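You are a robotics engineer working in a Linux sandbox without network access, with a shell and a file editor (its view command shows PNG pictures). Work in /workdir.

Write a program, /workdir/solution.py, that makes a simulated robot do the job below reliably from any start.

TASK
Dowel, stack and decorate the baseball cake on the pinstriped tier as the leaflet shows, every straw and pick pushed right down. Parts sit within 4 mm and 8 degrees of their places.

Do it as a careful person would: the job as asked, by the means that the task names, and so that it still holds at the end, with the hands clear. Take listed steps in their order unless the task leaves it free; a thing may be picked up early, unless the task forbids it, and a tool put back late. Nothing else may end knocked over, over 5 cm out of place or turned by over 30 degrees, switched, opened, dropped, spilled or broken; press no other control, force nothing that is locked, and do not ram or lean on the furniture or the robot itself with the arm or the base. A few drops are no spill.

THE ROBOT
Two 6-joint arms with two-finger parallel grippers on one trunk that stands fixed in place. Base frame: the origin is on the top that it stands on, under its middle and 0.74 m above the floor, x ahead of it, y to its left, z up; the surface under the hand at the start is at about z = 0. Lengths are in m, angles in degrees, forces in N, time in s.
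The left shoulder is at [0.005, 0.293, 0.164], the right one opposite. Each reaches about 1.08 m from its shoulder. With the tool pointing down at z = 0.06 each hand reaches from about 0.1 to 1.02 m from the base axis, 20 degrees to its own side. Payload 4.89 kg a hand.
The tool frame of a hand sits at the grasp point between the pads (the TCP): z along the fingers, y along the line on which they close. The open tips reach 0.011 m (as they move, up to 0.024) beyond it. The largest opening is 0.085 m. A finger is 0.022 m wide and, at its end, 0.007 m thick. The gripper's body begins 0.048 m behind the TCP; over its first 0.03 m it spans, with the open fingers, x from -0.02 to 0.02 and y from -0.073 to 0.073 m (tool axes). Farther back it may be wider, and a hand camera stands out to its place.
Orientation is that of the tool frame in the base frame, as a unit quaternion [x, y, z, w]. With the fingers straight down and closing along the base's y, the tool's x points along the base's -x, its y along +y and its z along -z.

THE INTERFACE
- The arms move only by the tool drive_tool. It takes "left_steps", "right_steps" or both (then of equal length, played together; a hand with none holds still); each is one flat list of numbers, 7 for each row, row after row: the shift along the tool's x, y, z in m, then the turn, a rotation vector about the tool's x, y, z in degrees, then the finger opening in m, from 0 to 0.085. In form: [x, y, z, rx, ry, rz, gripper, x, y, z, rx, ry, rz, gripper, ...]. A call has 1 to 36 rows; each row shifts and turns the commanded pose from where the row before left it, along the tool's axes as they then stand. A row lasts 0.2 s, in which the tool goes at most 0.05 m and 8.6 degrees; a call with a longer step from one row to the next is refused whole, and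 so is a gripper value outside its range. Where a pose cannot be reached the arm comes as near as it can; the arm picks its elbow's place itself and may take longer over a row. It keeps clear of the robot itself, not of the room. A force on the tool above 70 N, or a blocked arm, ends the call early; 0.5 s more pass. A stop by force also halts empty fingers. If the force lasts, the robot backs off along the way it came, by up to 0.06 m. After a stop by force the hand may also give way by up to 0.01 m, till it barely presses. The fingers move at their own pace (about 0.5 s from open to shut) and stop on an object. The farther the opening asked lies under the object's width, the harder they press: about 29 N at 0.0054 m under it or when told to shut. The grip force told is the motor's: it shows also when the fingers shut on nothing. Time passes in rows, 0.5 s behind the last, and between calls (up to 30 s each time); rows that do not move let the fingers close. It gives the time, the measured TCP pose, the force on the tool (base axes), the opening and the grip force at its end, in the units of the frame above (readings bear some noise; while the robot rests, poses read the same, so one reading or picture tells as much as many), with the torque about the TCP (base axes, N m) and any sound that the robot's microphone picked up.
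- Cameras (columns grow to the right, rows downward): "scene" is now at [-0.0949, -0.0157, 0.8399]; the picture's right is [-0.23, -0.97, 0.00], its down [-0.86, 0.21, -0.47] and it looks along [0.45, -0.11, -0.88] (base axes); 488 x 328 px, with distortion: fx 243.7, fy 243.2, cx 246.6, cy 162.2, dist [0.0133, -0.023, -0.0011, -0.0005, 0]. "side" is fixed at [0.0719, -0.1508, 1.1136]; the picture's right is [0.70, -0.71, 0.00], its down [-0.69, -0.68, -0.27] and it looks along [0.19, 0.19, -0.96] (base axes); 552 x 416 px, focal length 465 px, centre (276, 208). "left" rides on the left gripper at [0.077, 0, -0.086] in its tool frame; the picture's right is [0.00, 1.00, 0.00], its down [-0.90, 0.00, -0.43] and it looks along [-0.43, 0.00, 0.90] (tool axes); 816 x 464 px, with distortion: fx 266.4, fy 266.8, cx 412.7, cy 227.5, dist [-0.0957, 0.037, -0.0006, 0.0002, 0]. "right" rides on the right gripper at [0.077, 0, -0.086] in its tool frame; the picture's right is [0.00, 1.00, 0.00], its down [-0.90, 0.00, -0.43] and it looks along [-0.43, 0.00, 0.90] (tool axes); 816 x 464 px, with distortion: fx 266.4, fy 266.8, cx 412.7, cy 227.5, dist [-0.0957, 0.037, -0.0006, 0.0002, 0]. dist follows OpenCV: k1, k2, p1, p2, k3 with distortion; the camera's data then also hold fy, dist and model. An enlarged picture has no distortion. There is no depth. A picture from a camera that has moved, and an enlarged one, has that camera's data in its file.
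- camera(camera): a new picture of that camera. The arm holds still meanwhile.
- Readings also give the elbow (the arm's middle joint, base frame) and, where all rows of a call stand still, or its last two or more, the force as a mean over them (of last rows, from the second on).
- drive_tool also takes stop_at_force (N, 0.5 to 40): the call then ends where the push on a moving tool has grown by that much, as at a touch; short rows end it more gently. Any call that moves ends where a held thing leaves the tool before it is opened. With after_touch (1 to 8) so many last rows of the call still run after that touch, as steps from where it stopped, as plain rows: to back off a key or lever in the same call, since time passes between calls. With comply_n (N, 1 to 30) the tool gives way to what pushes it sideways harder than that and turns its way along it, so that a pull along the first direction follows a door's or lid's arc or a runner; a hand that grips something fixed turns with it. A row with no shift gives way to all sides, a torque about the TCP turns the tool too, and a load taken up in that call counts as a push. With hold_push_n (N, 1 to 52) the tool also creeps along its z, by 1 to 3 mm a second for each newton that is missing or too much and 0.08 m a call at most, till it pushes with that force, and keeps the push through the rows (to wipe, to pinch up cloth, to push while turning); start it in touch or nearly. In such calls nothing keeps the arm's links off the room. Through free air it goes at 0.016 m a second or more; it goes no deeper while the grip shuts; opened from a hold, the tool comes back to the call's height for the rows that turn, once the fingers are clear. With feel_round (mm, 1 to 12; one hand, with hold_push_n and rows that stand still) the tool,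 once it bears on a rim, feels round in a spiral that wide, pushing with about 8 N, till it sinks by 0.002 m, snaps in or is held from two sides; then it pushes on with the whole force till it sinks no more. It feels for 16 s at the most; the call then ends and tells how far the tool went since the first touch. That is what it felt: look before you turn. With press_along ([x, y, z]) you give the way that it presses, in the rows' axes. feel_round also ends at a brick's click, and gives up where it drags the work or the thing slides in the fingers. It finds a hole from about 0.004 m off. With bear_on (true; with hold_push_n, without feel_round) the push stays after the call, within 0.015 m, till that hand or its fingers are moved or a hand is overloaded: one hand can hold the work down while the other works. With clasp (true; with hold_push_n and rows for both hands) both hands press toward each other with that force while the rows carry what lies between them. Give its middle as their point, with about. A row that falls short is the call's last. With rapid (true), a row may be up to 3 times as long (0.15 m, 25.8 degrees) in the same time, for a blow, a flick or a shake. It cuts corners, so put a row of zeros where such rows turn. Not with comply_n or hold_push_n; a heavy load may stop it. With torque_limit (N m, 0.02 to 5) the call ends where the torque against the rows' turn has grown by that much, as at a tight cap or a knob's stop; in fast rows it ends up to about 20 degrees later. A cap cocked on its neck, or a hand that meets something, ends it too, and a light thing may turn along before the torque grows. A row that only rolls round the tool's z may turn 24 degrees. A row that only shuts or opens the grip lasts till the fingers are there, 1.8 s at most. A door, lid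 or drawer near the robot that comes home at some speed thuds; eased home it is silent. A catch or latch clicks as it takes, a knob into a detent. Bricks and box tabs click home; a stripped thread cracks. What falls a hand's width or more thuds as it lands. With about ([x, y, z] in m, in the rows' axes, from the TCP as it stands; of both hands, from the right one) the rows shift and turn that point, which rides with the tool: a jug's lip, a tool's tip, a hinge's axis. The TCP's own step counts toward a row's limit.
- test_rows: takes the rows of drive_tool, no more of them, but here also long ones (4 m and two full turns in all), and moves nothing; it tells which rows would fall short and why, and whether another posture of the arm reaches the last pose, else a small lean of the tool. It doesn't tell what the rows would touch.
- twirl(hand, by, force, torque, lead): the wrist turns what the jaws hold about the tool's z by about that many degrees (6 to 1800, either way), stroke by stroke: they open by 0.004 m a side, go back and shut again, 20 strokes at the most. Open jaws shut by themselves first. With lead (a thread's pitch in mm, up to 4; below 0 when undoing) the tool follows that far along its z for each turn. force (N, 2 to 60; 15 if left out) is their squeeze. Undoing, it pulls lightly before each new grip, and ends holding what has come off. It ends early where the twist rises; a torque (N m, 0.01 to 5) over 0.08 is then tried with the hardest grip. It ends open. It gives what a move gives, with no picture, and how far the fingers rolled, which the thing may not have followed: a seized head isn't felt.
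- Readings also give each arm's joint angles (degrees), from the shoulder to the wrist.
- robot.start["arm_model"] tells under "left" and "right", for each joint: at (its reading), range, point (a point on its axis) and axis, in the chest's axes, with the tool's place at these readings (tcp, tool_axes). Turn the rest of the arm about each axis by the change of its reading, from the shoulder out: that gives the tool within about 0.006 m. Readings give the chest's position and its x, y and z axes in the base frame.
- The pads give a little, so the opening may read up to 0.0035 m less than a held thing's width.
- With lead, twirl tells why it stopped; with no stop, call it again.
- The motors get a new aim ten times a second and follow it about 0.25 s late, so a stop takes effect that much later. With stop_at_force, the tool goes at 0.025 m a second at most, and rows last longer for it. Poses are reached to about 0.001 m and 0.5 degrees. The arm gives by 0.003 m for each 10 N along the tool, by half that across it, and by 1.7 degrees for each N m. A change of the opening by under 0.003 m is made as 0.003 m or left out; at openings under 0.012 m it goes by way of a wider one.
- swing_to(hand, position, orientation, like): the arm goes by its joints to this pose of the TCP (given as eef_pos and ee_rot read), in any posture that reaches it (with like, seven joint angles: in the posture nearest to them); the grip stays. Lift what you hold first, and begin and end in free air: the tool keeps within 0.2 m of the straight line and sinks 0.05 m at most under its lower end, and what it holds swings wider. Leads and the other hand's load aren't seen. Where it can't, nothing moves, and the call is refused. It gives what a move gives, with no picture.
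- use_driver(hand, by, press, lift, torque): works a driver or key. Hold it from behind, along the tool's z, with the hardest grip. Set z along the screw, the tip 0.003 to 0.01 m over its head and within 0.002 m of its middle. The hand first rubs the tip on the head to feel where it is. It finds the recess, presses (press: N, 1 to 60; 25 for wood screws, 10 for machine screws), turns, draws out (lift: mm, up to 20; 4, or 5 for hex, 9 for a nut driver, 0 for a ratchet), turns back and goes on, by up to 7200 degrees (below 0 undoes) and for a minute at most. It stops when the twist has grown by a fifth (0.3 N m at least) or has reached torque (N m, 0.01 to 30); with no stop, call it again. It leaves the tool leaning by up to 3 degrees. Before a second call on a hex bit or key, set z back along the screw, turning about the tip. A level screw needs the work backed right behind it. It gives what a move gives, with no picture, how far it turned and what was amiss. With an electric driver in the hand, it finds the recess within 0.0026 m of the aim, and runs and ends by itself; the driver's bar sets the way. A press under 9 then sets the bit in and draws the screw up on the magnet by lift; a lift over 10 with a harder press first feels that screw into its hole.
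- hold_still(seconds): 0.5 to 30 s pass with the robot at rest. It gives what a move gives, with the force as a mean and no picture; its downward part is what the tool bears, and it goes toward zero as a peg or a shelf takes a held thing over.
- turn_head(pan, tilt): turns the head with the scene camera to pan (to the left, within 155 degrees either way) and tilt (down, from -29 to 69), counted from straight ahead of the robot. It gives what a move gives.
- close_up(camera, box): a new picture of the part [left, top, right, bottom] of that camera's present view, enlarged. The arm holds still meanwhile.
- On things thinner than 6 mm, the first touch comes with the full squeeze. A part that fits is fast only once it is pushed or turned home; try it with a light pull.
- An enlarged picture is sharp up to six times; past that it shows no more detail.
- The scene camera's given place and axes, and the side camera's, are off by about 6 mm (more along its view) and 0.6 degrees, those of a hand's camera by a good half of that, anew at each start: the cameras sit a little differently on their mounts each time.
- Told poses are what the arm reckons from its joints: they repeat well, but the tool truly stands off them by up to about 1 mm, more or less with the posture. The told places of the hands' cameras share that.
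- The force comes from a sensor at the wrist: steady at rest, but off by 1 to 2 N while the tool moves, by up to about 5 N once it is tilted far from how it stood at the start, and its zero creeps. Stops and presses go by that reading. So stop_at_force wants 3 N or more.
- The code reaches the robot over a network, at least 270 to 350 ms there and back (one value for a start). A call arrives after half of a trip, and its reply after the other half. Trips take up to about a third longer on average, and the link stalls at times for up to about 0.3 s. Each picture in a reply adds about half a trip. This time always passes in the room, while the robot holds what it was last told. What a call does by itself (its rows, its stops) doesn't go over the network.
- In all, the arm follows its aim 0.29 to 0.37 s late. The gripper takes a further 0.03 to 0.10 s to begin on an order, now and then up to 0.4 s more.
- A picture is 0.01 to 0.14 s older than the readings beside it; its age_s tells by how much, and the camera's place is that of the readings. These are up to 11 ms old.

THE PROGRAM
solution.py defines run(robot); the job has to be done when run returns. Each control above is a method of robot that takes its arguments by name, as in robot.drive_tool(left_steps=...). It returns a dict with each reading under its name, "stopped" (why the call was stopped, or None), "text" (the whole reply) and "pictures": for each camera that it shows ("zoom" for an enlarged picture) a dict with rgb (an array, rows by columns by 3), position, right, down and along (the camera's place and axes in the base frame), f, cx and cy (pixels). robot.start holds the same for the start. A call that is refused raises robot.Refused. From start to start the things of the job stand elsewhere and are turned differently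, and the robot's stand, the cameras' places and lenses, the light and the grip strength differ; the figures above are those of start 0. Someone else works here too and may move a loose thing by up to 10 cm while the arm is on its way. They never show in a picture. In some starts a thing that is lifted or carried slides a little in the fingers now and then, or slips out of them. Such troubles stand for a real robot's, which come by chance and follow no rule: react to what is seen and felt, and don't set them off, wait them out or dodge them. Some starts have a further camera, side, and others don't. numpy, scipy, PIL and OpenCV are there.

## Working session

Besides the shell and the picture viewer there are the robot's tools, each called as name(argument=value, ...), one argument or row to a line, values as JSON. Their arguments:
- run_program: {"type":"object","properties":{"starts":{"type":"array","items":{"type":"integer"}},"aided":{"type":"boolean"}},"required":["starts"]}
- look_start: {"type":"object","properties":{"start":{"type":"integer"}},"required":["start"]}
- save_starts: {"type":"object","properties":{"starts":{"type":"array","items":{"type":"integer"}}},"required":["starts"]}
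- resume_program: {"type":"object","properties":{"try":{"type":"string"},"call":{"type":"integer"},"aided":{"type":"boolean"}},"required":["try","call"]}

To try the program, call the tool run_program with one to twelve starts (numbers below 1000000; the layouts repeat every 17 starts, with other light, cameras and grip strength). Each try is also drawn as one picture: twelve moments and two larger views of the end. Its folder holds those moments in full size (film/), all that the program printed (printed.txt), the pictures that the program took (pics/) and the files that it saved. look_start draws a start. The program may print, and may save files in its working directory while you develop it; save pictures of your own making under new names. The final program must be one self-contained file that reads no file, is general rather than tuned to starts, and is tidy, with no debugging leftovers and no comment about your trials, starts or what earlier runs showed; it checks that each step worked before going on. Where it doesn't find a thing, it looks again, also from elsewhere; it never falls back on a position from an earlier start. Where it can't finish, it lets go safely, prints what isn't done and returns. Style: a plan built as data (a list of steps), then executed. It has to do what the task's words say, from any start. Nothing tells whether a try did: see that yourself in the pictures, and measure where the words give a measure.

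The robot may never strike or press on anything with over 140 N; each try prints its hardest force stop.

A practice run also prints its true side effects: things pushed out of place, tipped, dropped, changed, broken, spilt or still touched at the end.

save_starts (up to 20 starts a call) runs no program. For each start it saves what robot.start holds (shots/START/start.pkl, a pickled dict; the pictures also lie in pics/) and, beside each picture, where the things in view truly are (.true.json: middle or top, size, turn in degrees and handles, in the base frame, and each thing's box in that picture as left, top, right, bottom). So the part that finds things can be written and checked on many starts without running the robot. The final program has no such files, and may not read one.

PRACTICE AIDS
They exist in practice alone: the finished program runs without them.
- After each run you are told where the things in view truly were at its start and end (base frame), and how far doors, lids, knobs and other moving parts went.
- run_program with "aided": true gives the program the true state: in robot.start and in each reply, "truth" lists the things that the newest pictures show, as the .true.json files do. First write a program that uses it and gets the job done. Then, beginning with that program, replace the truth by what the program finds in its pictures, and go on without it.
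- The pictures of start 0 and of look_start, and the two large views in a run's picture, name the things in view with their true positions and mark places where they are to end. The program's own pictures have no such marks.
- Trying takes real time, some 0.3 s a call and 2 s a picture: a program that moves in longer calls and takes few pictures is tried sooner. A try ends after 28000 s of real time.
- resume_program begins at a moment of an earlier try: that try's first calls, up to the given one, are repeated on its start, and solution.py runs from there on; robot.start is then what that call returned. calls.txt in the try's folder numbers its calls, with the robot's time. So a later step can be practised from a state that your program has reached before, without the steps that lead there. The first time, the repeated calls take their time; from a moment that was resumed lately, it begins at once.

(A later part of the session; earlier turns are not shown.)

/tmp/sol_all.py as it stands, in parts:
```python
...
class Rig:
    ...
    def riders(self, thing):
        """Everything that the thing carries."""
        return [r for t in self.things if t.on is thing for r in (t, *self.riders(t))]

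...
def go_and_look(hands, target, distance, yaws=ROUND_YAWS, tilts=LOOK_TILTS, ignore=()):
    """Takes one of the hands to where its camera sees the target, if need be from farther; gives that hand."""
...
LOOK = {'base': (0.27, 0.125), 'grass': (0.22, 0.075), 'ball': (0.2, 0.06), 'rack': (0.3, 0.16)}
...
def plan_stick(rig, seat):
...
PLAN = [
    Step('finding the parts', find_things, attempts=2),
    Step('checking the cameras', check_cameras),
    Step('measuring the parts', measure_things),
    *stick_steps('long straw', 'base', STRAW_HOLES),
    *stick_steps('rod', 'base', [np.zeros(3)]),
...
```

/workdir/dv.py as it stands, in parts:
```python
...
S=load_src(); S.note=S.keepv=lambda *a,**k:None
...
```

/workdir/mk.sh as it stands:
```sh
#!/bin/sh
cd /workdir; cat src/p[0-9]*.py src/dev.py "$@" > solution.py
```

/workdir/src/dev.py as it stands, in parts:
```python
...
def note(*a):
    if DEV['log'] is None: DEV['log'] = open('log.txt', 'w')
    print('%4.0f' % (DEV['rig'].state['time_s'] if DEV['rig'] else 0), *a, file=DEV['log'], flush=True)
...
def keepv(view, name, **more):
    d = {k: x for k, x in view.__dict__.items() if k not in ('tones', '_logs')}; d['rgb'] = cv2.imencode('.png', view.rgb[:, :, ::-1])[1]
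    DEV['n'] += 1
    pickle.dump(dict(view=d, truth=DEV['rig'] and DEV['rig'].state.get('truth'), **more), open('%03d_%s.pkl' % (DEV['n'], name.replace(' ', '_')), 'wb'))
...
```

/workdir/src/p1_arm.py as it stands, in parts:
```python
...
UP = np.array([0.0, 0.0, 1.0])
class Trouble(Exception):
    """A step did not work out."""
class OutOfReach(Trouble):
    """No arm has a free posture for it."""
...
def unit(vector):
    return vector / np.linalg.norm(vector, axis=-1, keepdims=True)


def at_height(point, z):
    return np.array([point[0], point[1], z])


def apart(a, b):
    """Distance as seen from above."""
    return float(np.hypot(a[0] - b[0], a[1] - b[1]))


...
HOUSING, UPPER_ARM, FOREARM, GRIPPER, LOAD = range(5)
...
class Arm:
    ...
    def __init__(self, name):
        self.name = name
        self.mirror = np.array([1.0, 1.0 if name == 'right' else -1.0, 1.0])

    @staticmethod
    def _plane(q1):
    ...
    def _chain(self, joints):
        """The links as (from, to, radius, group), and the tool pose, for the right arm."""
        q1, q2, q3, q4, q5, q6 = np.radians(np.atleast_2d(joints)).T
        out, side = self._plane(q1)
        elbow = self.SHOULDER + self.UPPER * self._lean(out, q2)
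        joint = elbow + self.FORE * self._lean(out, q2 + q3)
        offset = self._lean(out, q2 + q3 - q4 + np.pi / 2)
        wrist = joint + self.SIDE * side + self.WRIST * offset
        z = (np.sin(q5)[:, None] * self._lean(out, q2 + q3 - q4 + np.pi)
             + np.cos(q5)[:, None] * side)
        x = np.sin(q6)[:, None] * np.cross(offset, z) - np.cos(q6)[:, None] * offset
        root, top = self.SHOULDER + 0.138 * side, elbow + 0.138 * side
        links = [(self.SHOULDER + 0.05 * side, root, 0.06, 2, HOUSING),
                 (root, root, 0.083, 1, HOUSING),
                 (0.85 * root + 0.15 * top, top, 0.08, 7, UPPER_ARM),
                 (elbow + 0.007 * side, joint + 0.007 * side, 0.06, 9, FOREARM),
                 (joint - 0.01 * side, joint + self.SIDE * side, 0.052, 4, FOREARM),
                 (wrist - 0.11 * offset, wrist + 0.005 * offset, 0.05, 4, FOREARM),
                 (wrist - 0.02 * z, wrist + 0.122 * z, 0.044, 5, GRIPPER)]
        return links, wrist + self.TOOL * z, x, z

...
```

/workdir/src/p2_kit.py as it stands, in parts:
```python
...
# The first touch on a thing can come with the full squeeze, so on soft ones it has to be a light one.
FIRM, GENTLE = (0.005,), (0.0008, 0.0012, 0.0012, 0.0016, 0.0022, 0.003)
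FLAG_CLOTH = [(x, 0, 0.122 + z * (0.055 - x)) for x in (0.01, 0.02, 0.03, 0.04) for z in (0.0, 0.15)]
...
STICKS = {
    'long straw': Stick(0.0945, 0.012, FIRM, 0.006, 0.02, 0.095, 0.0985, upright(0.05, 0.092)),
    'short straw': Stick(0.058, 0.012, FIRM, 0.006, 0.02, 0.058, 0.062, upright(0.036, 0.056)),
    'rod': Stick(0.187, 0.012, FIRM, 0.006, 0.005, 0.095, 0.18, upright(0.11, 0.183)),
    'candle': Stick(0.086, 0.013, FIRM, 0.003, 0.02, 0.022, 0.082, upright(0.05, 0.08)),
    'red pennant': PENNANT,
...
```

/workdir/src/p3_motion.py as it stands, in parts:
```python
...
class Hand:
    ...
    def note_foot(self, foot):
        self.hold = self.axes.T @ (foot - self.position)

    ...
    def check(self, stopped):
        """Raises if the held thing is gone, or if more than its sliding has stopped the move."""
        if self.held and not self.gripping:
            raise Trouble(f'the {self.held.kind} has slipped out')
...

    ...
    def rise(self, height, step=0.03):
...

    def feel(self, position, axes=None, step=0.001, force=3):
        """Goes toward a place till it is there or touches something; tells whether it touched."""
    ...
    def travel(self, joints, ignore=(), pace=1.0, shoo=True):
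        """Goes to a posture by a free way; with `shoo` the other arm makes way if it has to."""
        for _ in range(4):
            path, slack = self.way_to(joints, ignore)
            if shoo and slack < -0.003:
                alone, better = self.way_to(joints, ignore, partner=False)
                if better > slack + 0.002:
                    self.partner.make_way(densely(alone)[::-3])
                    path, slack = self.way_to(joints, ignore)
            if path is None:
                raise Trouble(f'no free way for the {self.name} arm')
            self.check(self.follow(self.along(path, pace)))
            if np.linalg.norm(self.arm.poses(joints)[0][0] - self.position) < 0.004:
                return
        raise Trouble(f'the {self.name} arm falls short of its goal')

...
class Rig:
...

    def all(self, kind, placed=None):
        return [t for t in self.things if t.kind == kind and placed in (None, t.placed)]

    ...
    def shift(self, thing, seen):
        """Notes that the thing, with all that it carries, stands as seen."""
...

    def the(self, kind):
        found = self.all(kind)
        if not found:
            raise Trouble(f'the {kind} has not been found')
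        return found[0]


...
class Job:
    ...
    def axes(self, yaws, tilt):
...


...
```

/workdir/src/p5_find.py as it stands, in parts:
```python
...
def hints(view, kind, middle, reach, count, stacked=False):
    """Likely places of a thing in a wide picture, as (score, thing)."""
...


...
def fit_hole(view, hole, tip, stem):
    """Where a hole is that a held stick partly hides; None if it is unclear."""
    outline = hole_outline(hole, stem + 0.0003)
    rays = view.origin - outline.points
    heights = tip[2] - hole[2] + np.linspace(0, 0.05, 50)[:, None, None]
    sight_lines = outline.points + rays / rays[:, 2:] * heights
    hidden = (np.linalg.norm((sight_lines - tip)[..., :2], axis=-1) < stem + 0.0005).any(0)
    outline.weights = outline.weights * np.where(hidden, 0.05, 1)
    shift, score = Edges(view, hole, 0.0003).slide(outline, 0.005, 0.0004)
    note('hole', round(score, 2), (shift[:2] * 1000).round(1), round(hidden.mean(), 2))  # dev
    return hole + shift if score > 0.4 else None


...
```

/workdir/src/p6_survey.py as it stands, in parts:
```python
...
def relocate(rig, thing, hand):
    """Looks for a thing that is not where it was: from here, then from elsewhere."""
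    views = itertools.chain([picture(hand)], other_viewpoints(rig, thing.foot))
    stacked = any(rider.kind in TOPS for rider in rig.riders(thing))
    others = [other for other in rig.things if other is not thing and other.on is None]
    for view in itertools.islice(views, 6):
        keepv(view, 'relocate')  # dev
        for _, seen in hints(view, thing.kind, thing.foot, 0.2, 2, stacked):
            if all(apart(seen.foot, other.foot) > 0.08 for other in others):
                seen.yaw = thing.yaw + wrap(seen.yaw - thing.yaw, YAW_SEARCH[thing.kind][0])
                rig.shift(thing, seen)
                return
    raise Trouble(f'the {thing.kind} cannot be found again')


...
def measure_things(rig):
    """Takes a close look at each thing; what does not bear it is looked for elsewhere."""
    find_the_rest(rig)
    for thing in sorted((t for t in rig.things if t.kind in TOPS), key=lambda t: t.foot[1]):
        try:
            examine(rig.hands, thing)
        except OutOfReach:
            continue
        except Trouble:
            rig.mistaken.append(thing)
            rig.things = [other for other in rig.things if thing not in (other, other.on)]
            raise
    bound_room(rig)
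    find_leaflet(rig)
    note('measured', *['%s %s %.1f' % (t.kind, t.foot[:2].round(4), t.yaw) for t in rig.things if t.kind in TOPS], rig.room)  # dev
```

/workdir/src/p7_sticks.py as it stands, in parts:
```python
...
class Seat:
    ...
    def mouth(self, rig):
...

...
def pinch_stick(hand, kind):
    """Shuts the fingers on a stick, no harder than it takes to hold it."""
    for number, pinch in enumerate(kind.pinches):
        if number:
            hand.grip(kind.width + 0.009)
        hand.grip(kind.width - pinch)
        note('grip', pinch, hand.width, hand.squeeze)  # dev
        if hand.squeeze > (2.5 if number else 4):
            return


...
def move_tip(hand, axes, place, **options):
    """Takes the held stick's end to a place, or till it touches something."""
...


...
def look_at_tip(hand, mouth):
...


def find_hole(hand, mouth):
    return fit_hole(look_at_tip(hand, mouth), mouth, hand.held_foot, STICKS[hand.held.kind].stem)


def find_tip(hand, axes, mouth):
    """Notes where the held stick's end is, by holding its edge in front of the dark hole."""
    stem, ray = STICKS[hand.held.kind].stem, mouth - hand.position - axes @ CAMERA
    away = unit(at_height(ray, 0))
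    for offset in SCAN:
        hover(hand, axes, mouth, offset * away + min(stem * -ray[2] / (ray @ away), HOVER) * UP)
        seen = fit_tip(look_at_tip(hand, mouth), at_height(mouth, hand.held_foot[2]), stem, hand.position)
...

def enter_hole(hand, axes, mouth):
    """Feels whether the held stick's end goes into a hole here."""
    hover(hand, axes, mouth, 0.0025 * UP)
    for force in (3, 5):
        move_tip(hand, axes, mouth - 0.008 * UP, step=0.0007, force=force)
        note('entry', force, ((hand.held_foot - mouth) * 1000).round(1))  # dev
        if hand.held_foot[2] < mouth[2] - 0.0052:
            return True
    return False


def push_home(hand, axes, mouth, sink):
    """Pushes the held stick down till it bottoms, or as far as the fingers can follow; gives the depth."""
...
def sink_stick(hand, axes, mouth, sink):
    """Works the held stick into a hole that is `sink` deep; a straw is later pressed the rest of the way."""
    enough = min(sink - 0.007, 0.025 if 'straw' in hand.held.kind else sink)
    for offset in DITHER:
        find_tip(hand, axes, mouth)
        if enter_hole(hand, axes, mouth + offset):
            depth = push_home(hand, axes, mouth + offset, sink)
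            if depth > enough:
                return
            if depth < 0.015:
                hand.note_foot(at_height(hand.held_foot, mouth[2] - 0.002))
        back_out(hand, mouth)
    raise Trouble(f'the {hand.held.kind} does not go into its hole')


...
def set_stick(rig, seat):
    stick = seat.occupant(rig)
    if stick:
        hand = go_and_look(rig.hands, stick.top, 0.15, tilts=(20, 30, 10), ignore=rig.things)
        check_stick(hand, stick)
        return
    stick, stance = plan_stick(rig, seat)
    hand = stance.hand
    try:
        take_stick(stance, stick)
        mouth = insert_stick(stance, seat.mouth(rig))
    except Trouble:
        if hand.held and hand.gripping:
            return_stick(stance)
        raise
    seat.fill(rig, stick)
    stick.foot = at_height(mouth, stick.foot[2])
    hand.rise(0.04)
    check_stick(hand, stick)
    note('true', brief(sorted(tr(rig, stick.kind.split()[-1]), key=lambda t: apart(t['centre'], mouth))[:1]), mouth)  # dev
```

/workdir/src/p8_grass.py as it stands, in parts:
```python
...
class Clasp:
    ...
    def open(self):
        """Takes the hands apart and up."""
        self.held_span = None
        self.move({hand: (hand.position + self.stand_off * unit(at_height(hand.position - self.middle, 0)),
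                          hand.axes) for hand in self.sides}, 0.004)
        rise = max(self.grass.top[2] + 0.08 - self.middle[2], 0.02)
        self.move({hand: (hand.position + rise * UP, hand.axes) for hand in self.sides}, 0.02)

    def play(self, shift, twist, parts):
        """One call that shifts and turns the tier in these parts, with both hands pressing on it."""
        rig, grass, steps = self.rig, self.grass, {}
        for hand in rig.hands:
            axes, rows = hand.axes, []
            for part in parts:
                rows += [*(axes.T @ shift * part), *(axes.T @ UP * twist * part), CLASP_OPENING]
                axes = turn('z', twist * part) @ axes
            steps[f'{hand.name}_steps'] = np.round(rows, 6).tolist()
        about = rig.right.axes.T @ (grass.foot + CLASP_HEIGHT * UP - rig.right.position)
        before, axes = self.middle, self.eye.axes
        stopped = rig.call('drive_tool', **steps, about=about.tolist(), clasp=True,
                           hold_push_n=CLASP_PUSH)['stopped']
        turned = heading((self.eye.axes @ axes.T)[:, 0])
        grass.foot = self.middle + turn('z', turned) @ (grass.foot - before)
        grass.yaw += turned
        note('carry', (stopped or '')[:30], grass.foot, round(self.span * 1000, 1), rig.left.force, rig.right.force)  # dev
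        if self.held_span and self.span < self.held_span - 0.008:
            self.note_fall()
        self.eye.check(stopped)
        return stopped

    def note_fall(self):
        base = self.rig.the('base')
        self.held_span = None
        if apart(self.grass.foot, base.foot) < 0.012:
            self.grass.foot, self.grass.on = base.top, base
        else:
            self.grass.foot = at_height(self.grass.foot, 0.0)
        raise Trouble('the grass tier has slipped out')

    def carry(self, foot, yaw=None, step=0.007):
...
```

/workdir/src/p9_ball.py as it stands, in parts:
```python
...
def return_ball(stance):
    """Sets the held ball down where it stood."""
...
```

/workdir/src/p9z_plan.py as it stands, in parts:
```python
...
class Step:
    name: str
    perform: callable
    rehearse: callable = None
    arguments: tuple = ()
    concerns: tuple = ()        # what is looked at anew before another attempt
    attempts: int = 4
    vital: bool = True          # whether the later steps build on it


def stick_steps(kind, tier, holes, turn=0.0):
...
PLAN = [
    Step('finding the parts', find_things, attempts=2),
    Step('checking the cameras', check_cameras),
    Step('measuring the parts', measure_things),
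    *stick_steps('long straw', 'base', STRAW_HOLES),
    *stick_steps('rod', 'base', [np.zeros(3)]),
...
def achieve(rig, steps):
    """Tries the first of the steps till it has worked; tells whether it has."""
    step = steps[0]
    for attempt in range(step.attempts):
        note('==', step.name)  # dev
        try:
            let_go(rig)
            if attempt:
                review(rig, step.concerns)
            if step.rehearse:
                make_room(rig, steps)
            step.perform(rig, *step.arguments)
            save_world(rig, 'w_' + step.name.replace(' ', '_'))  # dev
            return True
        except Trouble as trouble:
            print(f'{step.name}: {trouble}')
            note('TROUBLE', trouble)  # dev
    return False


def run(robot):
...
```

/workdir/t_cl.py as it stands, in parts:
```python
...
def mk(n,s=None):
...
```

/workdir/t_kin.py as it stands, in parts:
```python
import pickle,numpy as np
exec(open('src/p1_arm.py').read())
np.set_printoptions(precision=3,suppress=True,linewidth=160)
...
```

```bash
cd /workdir; python3 - <<'E'
import re
def sub(f,a,b):
    s=open('src/'+f).read(); assert s.count(a)==1,(f,a,s.count(a)); open('src/'+f,'w').write(s.replace(a,b))
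# shoulder berth
sub('p1_arm.py',"""        self.mirror = np.array([1.0, 1.0 if name == 'right' else -1.0, 1.0])
""","""        self.mirror = np.array([1.0, 1.0 if name == 'right' else -1.0, 1.0])
        self.berth = 0.0        # added to the size of the shoulder, which sweeps low over the bench
""")
sub('p1_arm.py',"(root, root, 0.083, 1, HOUSING)","(root, root, 0.083 + self.berth, 1, HOUSING)")
sub('p3_motion.py',"""    def all(self, kind, placed=None):""","""    def give_berth(self, berth):
        for hand in self.hands:
            hand.arm.berth = berth

    def all(self, kind, placed=None):""")
sub('p9z_plan.py',"""    vital: bool = True          # whether the later steps build on it
""","""    vital: bool = True          # whether the later steps build on it
    berth: float = 0.0          # more room for the shoulders while places are only roughly known
""")
sub('p9z_plan.py',"""    Step('finding the parts', find_things, attempts=2),
    Step('checking the cameras', check_cameras),
    Step('measuring the parts', measure_things),
""","""    Step('finding the parts', find_things, attempts=2, berth=0.003),
    Step('checking the cameras', check_cameras, berth=0.003),
    Step('measuring the parts', measure_things, berth=0.002),
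""")
sub('p9z_plan.py',"""    step = steps[0]
    for attempt""","""    step = steps[0]
    rig.give_berth(step.berth)
    for attempt""")
sub('p9z_plan.py',"""            note('TROUBLE', trouble)  # dev
""","""            note('TROUBLE', trouble)  # dev
            if isinstance(trouble, OutOfReach):
                rig.give_berth(step.berth - 0.003)
""")
sub('p3_motion.py',"raise Trouble(f'no free way for the {self.name} arm')","raise OutOfReach(f'no free way for the {self.name} arm')")
sub('p6_survey.py',"key=lambda t: t.foot[1]):","key=lambda t: -t.foot[1]):")
# relocate
sub('p6_survey.py','''    """Looks for a thing that is not where it was: from here, then from elsewhere."""''','''    """Looks over the bench for a thing that is not where it was: from here, then from elsewhere."""''')
sub('p6_survey.py',"""    for view in itertools.islice(views, 6):
        keepv(view, 'relocate')  # dev
        for _, seen in hints(view, thing.kind, thing.foot, 0.2, 2, stacked):""","""    for reach, view in zip((0.2, 0.2, 0.3, 0.3, 0.4, 0.4), views):
        keepv(view, 'relocate')  # dev
        for _, seen in hints(view, thing.kind, at_height(thing.foot, 0), reach, 2, stacked):""")
sub('p6_survey.py',"""                rig.shift(thing, seen)
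                return
    raise Trouble(f'the {thing.kind} cannot be found again')""","""                rig.shift(thing, seen)
                thing.on = None
                return
    raise Trouble(f'the {thing.kind} cannot be found again')""")
# fall of a tier
sub('p3_motion.py',"""    def the(self, kind):""","""    def note_fall(self, tier, place, seat):
        \"\"\"Notes where to look for a tier that fell at this place: on its seat if over the rod, else on the bench.\"\"\"
        threaded = apart(place, seat.foot) < 0.012
        tier.foot, tier.on = (seat.top, seat) if threaded else (at_height(place, 0.0), None)

    def the(self, kind):""")
sub('p8_grass.py',"""            self.note_fall()
        self.eye.check(stopped)
        return stopped

    def note_fall(self):
        base = self.rig.the('base')
        self.held_span = None
        if apart(self.grass.foot, base.foot) < 0.012:
            self.grass.foot, self.grass.on = base.top, base
        else:
            self.grass.foot = at_height(self.grass.foot, 0.0)
        raise Trouble('the grass tier has slipped out')
""","""            self.held_span = None
            rig.note_fall(grass, grass.foot, rig.the('base'))
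            raise Trouble('the grass tier has slipped out')
        self.eye.check(stopped)
        return stopped
""")
sub('p9_ball.py',"""            if hand.held and hand.gripping:
                return_ball(stance)
            raise
""","""            if hand.held and hand.gripping:
                return_ball(stance)
            elif hand.held:
                rig.note_fall(ball, hand.held_foot, grass)
            raise
""")
# gentle first touch
sub('p2_kit.py',"FIRM, GENTLE = (0.005,), (0.0008, 0.0012, 0.0012, 0.0016, 0.0022, 0.003)","FIRM, GENTLE = (0.005,), (0, 0.0004, 0.0004, 0.0008, 0.0008, 0.0012, 0.0012, 0.0016, 0.0022, 0.003)")
sub('p7_sticks.py',"if hand.squeeze > (2.5 if number else 4):","if hand.squeeze > 3.5:")
# hole hidden by the stick
sub('p7_sticks.py',"""def find_hole(hand, mouth):
    return fit_hole(look_at_tip(hand, mouth), mouth, hand.held_foot, STICKS[hand.held.kind].stem)
""",'''def find_hole(hand, mouth):
    """Where a hole is seen, or None; the held stick steps aside while it hides too much of it."""
    for aside in (0, 0.007, 0.007):
        if aside:
            hand.feel(hand.position + aside * unit(at_height(hand.axes[:, 0], 0)), step=0.002)
        seen = fit_hole(look_at_tip(hand, mouth), mouth, hand.held_foot, STICKS[hand.held.kind].stem)
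        if seen is not None:
            return seen
    return None
''')
sub('p5_find.py',"return hole + shift if score > 0.4 else None","return hole + shift if score > 0.5 else None")
# stick that has slid
sub('p7_sticks.py','''def enter_hole(hand, axes, mouth):''','''def sound_tip(hand, axes, mouth):
    """Draws the held stick out, and notes how low it hangs by touching the rim of the hole with it."""
    rim = mouth - 0.005 * unit(at_height(axes[:, 0], 0))
    hand.rise(mouth[2] + 0.025 - hand.held_foot[2], step=0.004)
    move_tip(hand, axes, rim + 0.025 * UP, step=0.002)
    if move_tip(hand, axes, rim - 0.012 * UP, step=0.0007):
        note('sounded', hand.held_foot[2] - mouth[2])  # dev
        hand.note_foot(at_height(hand.held_foot, mouth[2] - 0.001))


def enter_hole(hand, axes, mouth):''')
sub('p7_sticks.py',"""            depth = push_home(hand, axes, mouth + offset, sink)
            if depth > enough:
                return
            if depth < 0.015:
                hand.note_foot(at_height(hand.held_foot, mouth[2] - 0.002))
""","""            if push_home(hand, axes, mouth + offset, sink) > enough:
                return
            sound_tip(hand, axes, mouth)
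""")
E
grep -h " hole " runs/053*/log.txt | awk '{print $3}' | sort -n | head -30 | tr '\n' ' '; grep -h " hole " runs/053*/log.txt | wc -l
```

```text
the the the 0.24 0.27 0.34 0.44 0.65 0.7 0.7 0.74 0.75 0.76 0.77 0.77 0.77 0.79 0.8 0.82 0.82 0.83 0.84 0.84 0.86 0.88 0.91 0.92 0.92 0.92 0.93 165
```

```bash
cd /workdir; cat > t_be.py <<'E'
from t_cl import *
def job(n):
    out=[]
    for b1,b2 in ((0,0),(0.003,0.002)):
        rig=mk(n); base=rig.the('base'); rig.give_berth(b1); s=''
        for hand in rig.hands:
            for yaw,distance,tilt in ((180,0.33,1),(60,0.22,19),(300,0.22,11)):
                try: S.go_and_look([hand],base.top,distance,yaw+np.arange(-40.,41,10),sorted(S.LOOK_TILTS,key=lambda o:abs(o-tilt))); s+='+'
                except S.Trouble: s+='-'
            s+=' '
        rig.give_berth(b2)
        for t in sorted((t for t in rig.things if t.kind in S.TOPS),key=lambda t:-t.foot[1]):
            try: s+=S.go_and_look(rig.hands,t.top,S.LOOK[t.kind][0],ignore=[t,*rig.riders(t)]).name[0]
            except S.Trouble: s+='-'
        rig.give_berth(0)
        try: st=S.plan_stick(rig,S.PLAN[3].arguments[0])[1]; s+=' %s %.1f'%(st.hand.name,st.cost)
        except S.Trouble as e: s+=str(e)
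        out.append(s)
    return n,out
if __name__=='__main__':
    import multiprocessing as mp
    with mp.Pool(2) as P:
        for r in P.imap(job,range(17)): print(*r,flush=True)
E
time python3 t_be.py
```

```text
0 ['+++ +++ llrrr left 0.0', '+++ +++ llrrr left 0.0']
1 ['+++ +++ llrrr left 0.1', '+++ +++ llrrr left 0.1']
2 ['+++ +++ llrrr left 0.1', '+++ +++ llrrr left 0.1']
3 ['+++ +++ llrrr left 0.1', '+++ +++ llrrr left 0.1']
4 ['+++ +++ rrrrr right 0.1', '+++ +++ rrrrr right 0.1']
5 ['+++ +++ llrrr left 0.1', '+++ +++ llrrr left 0.1']
6 ['+++ +++ llrrr left 0.0', '+++ +++ llrrr left 0.0']
7 ['+++ +++ llrrr right 0.0', '+++ +++ llrrr right 0.0']
8 ['+++ +++ rrrrr right 0.1', '+++ +++ rrrrr right 0.1']
9 ['+++ +++ llrrr left 0.1', '+++ +++ llrrr left 0.1']
10 ['+++ +++ llrrr left 0.0', '+++ +++ llrrr left 0.0']
11 ['+++ +++ llrrr left 0.1', '+++ +++ llrrr left 0.1']
12 ['+++ +++ rrrlr right 0.1', '+++ +++ rrrlr right 0.1']
13 ['+++ +++ llrrr left 0.1', '+++ +++ llrrr left 0.1']
14 ['+++ +++ llrrr left 0.1', '+++ +++ llrrr left 0.1']
15 ['+++ +++ llrrr left 0.1', '+++ +++ llrrr left 0.1']
16 ['+++ +++ llrrr left 0.1', '+++ +++ llrrr left 0.1']
real	0m39.675s
user	0m58.543s
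sys	0m2.758s
```

```bash
cd /workdir; ./mk.sh; python3 -c "import solution"; ls runs/0[345]*/*relocate* | cut -d/ -f2 | uniq -c; grep -h TROUBLE runs/038*/log.txt runs/04[01]*/log.txt runs/053*/log.txt | cut -c14- | sort | uniq -c | sort -rn
```

```text
      9 034_start6
     20 036_start12
     42 038_start36
      9 038_start38
      1 038_start52
      1 038_start56
      1 040_start36
      9 040_start43
      1 041_start36
      1 041_start55
     84 053_start58
     84 053_start67
     20 the hands cannot both get at the grass tier
     17 the candle is not where it was
     14 the ball cannot be found again
     12 no arm can get there
      9 the yellow pennant is not where it was
      8 the yellow pennant is not seen to be home
      7 the grass cannot be found again
      5 the short straw is not where it was
      5 the rod is not where it was
      5 the long straw does not go down
      5 the hole is not where it was
      5 the candle does not find its hole
      3 the short straw does not go down
      3 the left arm falls short of its goal
      3 the grass tier has slipped out
      3 the fingers have missed the yellow pennant
      3 the fingers have missed the long straw
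      3 the ball has slipped out
      2 the rod does not go into its hole
      2 the red pennant is not where it was
      2 the red pennant has slipped out
      2 the long straw is not where it was
      2 the ball is not where it was
      2 not found: ball
      2 no camera can get there
      1 the yellow pennant has slipped out
      1 the yellow pennant does not go down
      1 the yellow pennant does not find its hole
      1 the red pennant is not seen to be home
      1 the fingers have missed the short straw
      1 the fingers have missed the candle
      1 the candle does not go down
      1 stopped in row 17 (right hand): the force on the tool changed by as much as was asked; the commanded pose now lies on the row's line, as far along as the tool got
      1 stopped in row 16 (right hand): the force on the tool changed by as much as was asked; the commanded pose now lies on the row's line, as far along as the tool got
      1 stopped in row 15 (right hand): the force on the tool changed by as much as was asked; the commanded pose now lies on the row's line, as far along as the tool got
      1 stopped in row 10 (right hand): the force on the tool changed by as much as was asked; the commanded pose now lies on the row's line, as far along as the tool got
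```

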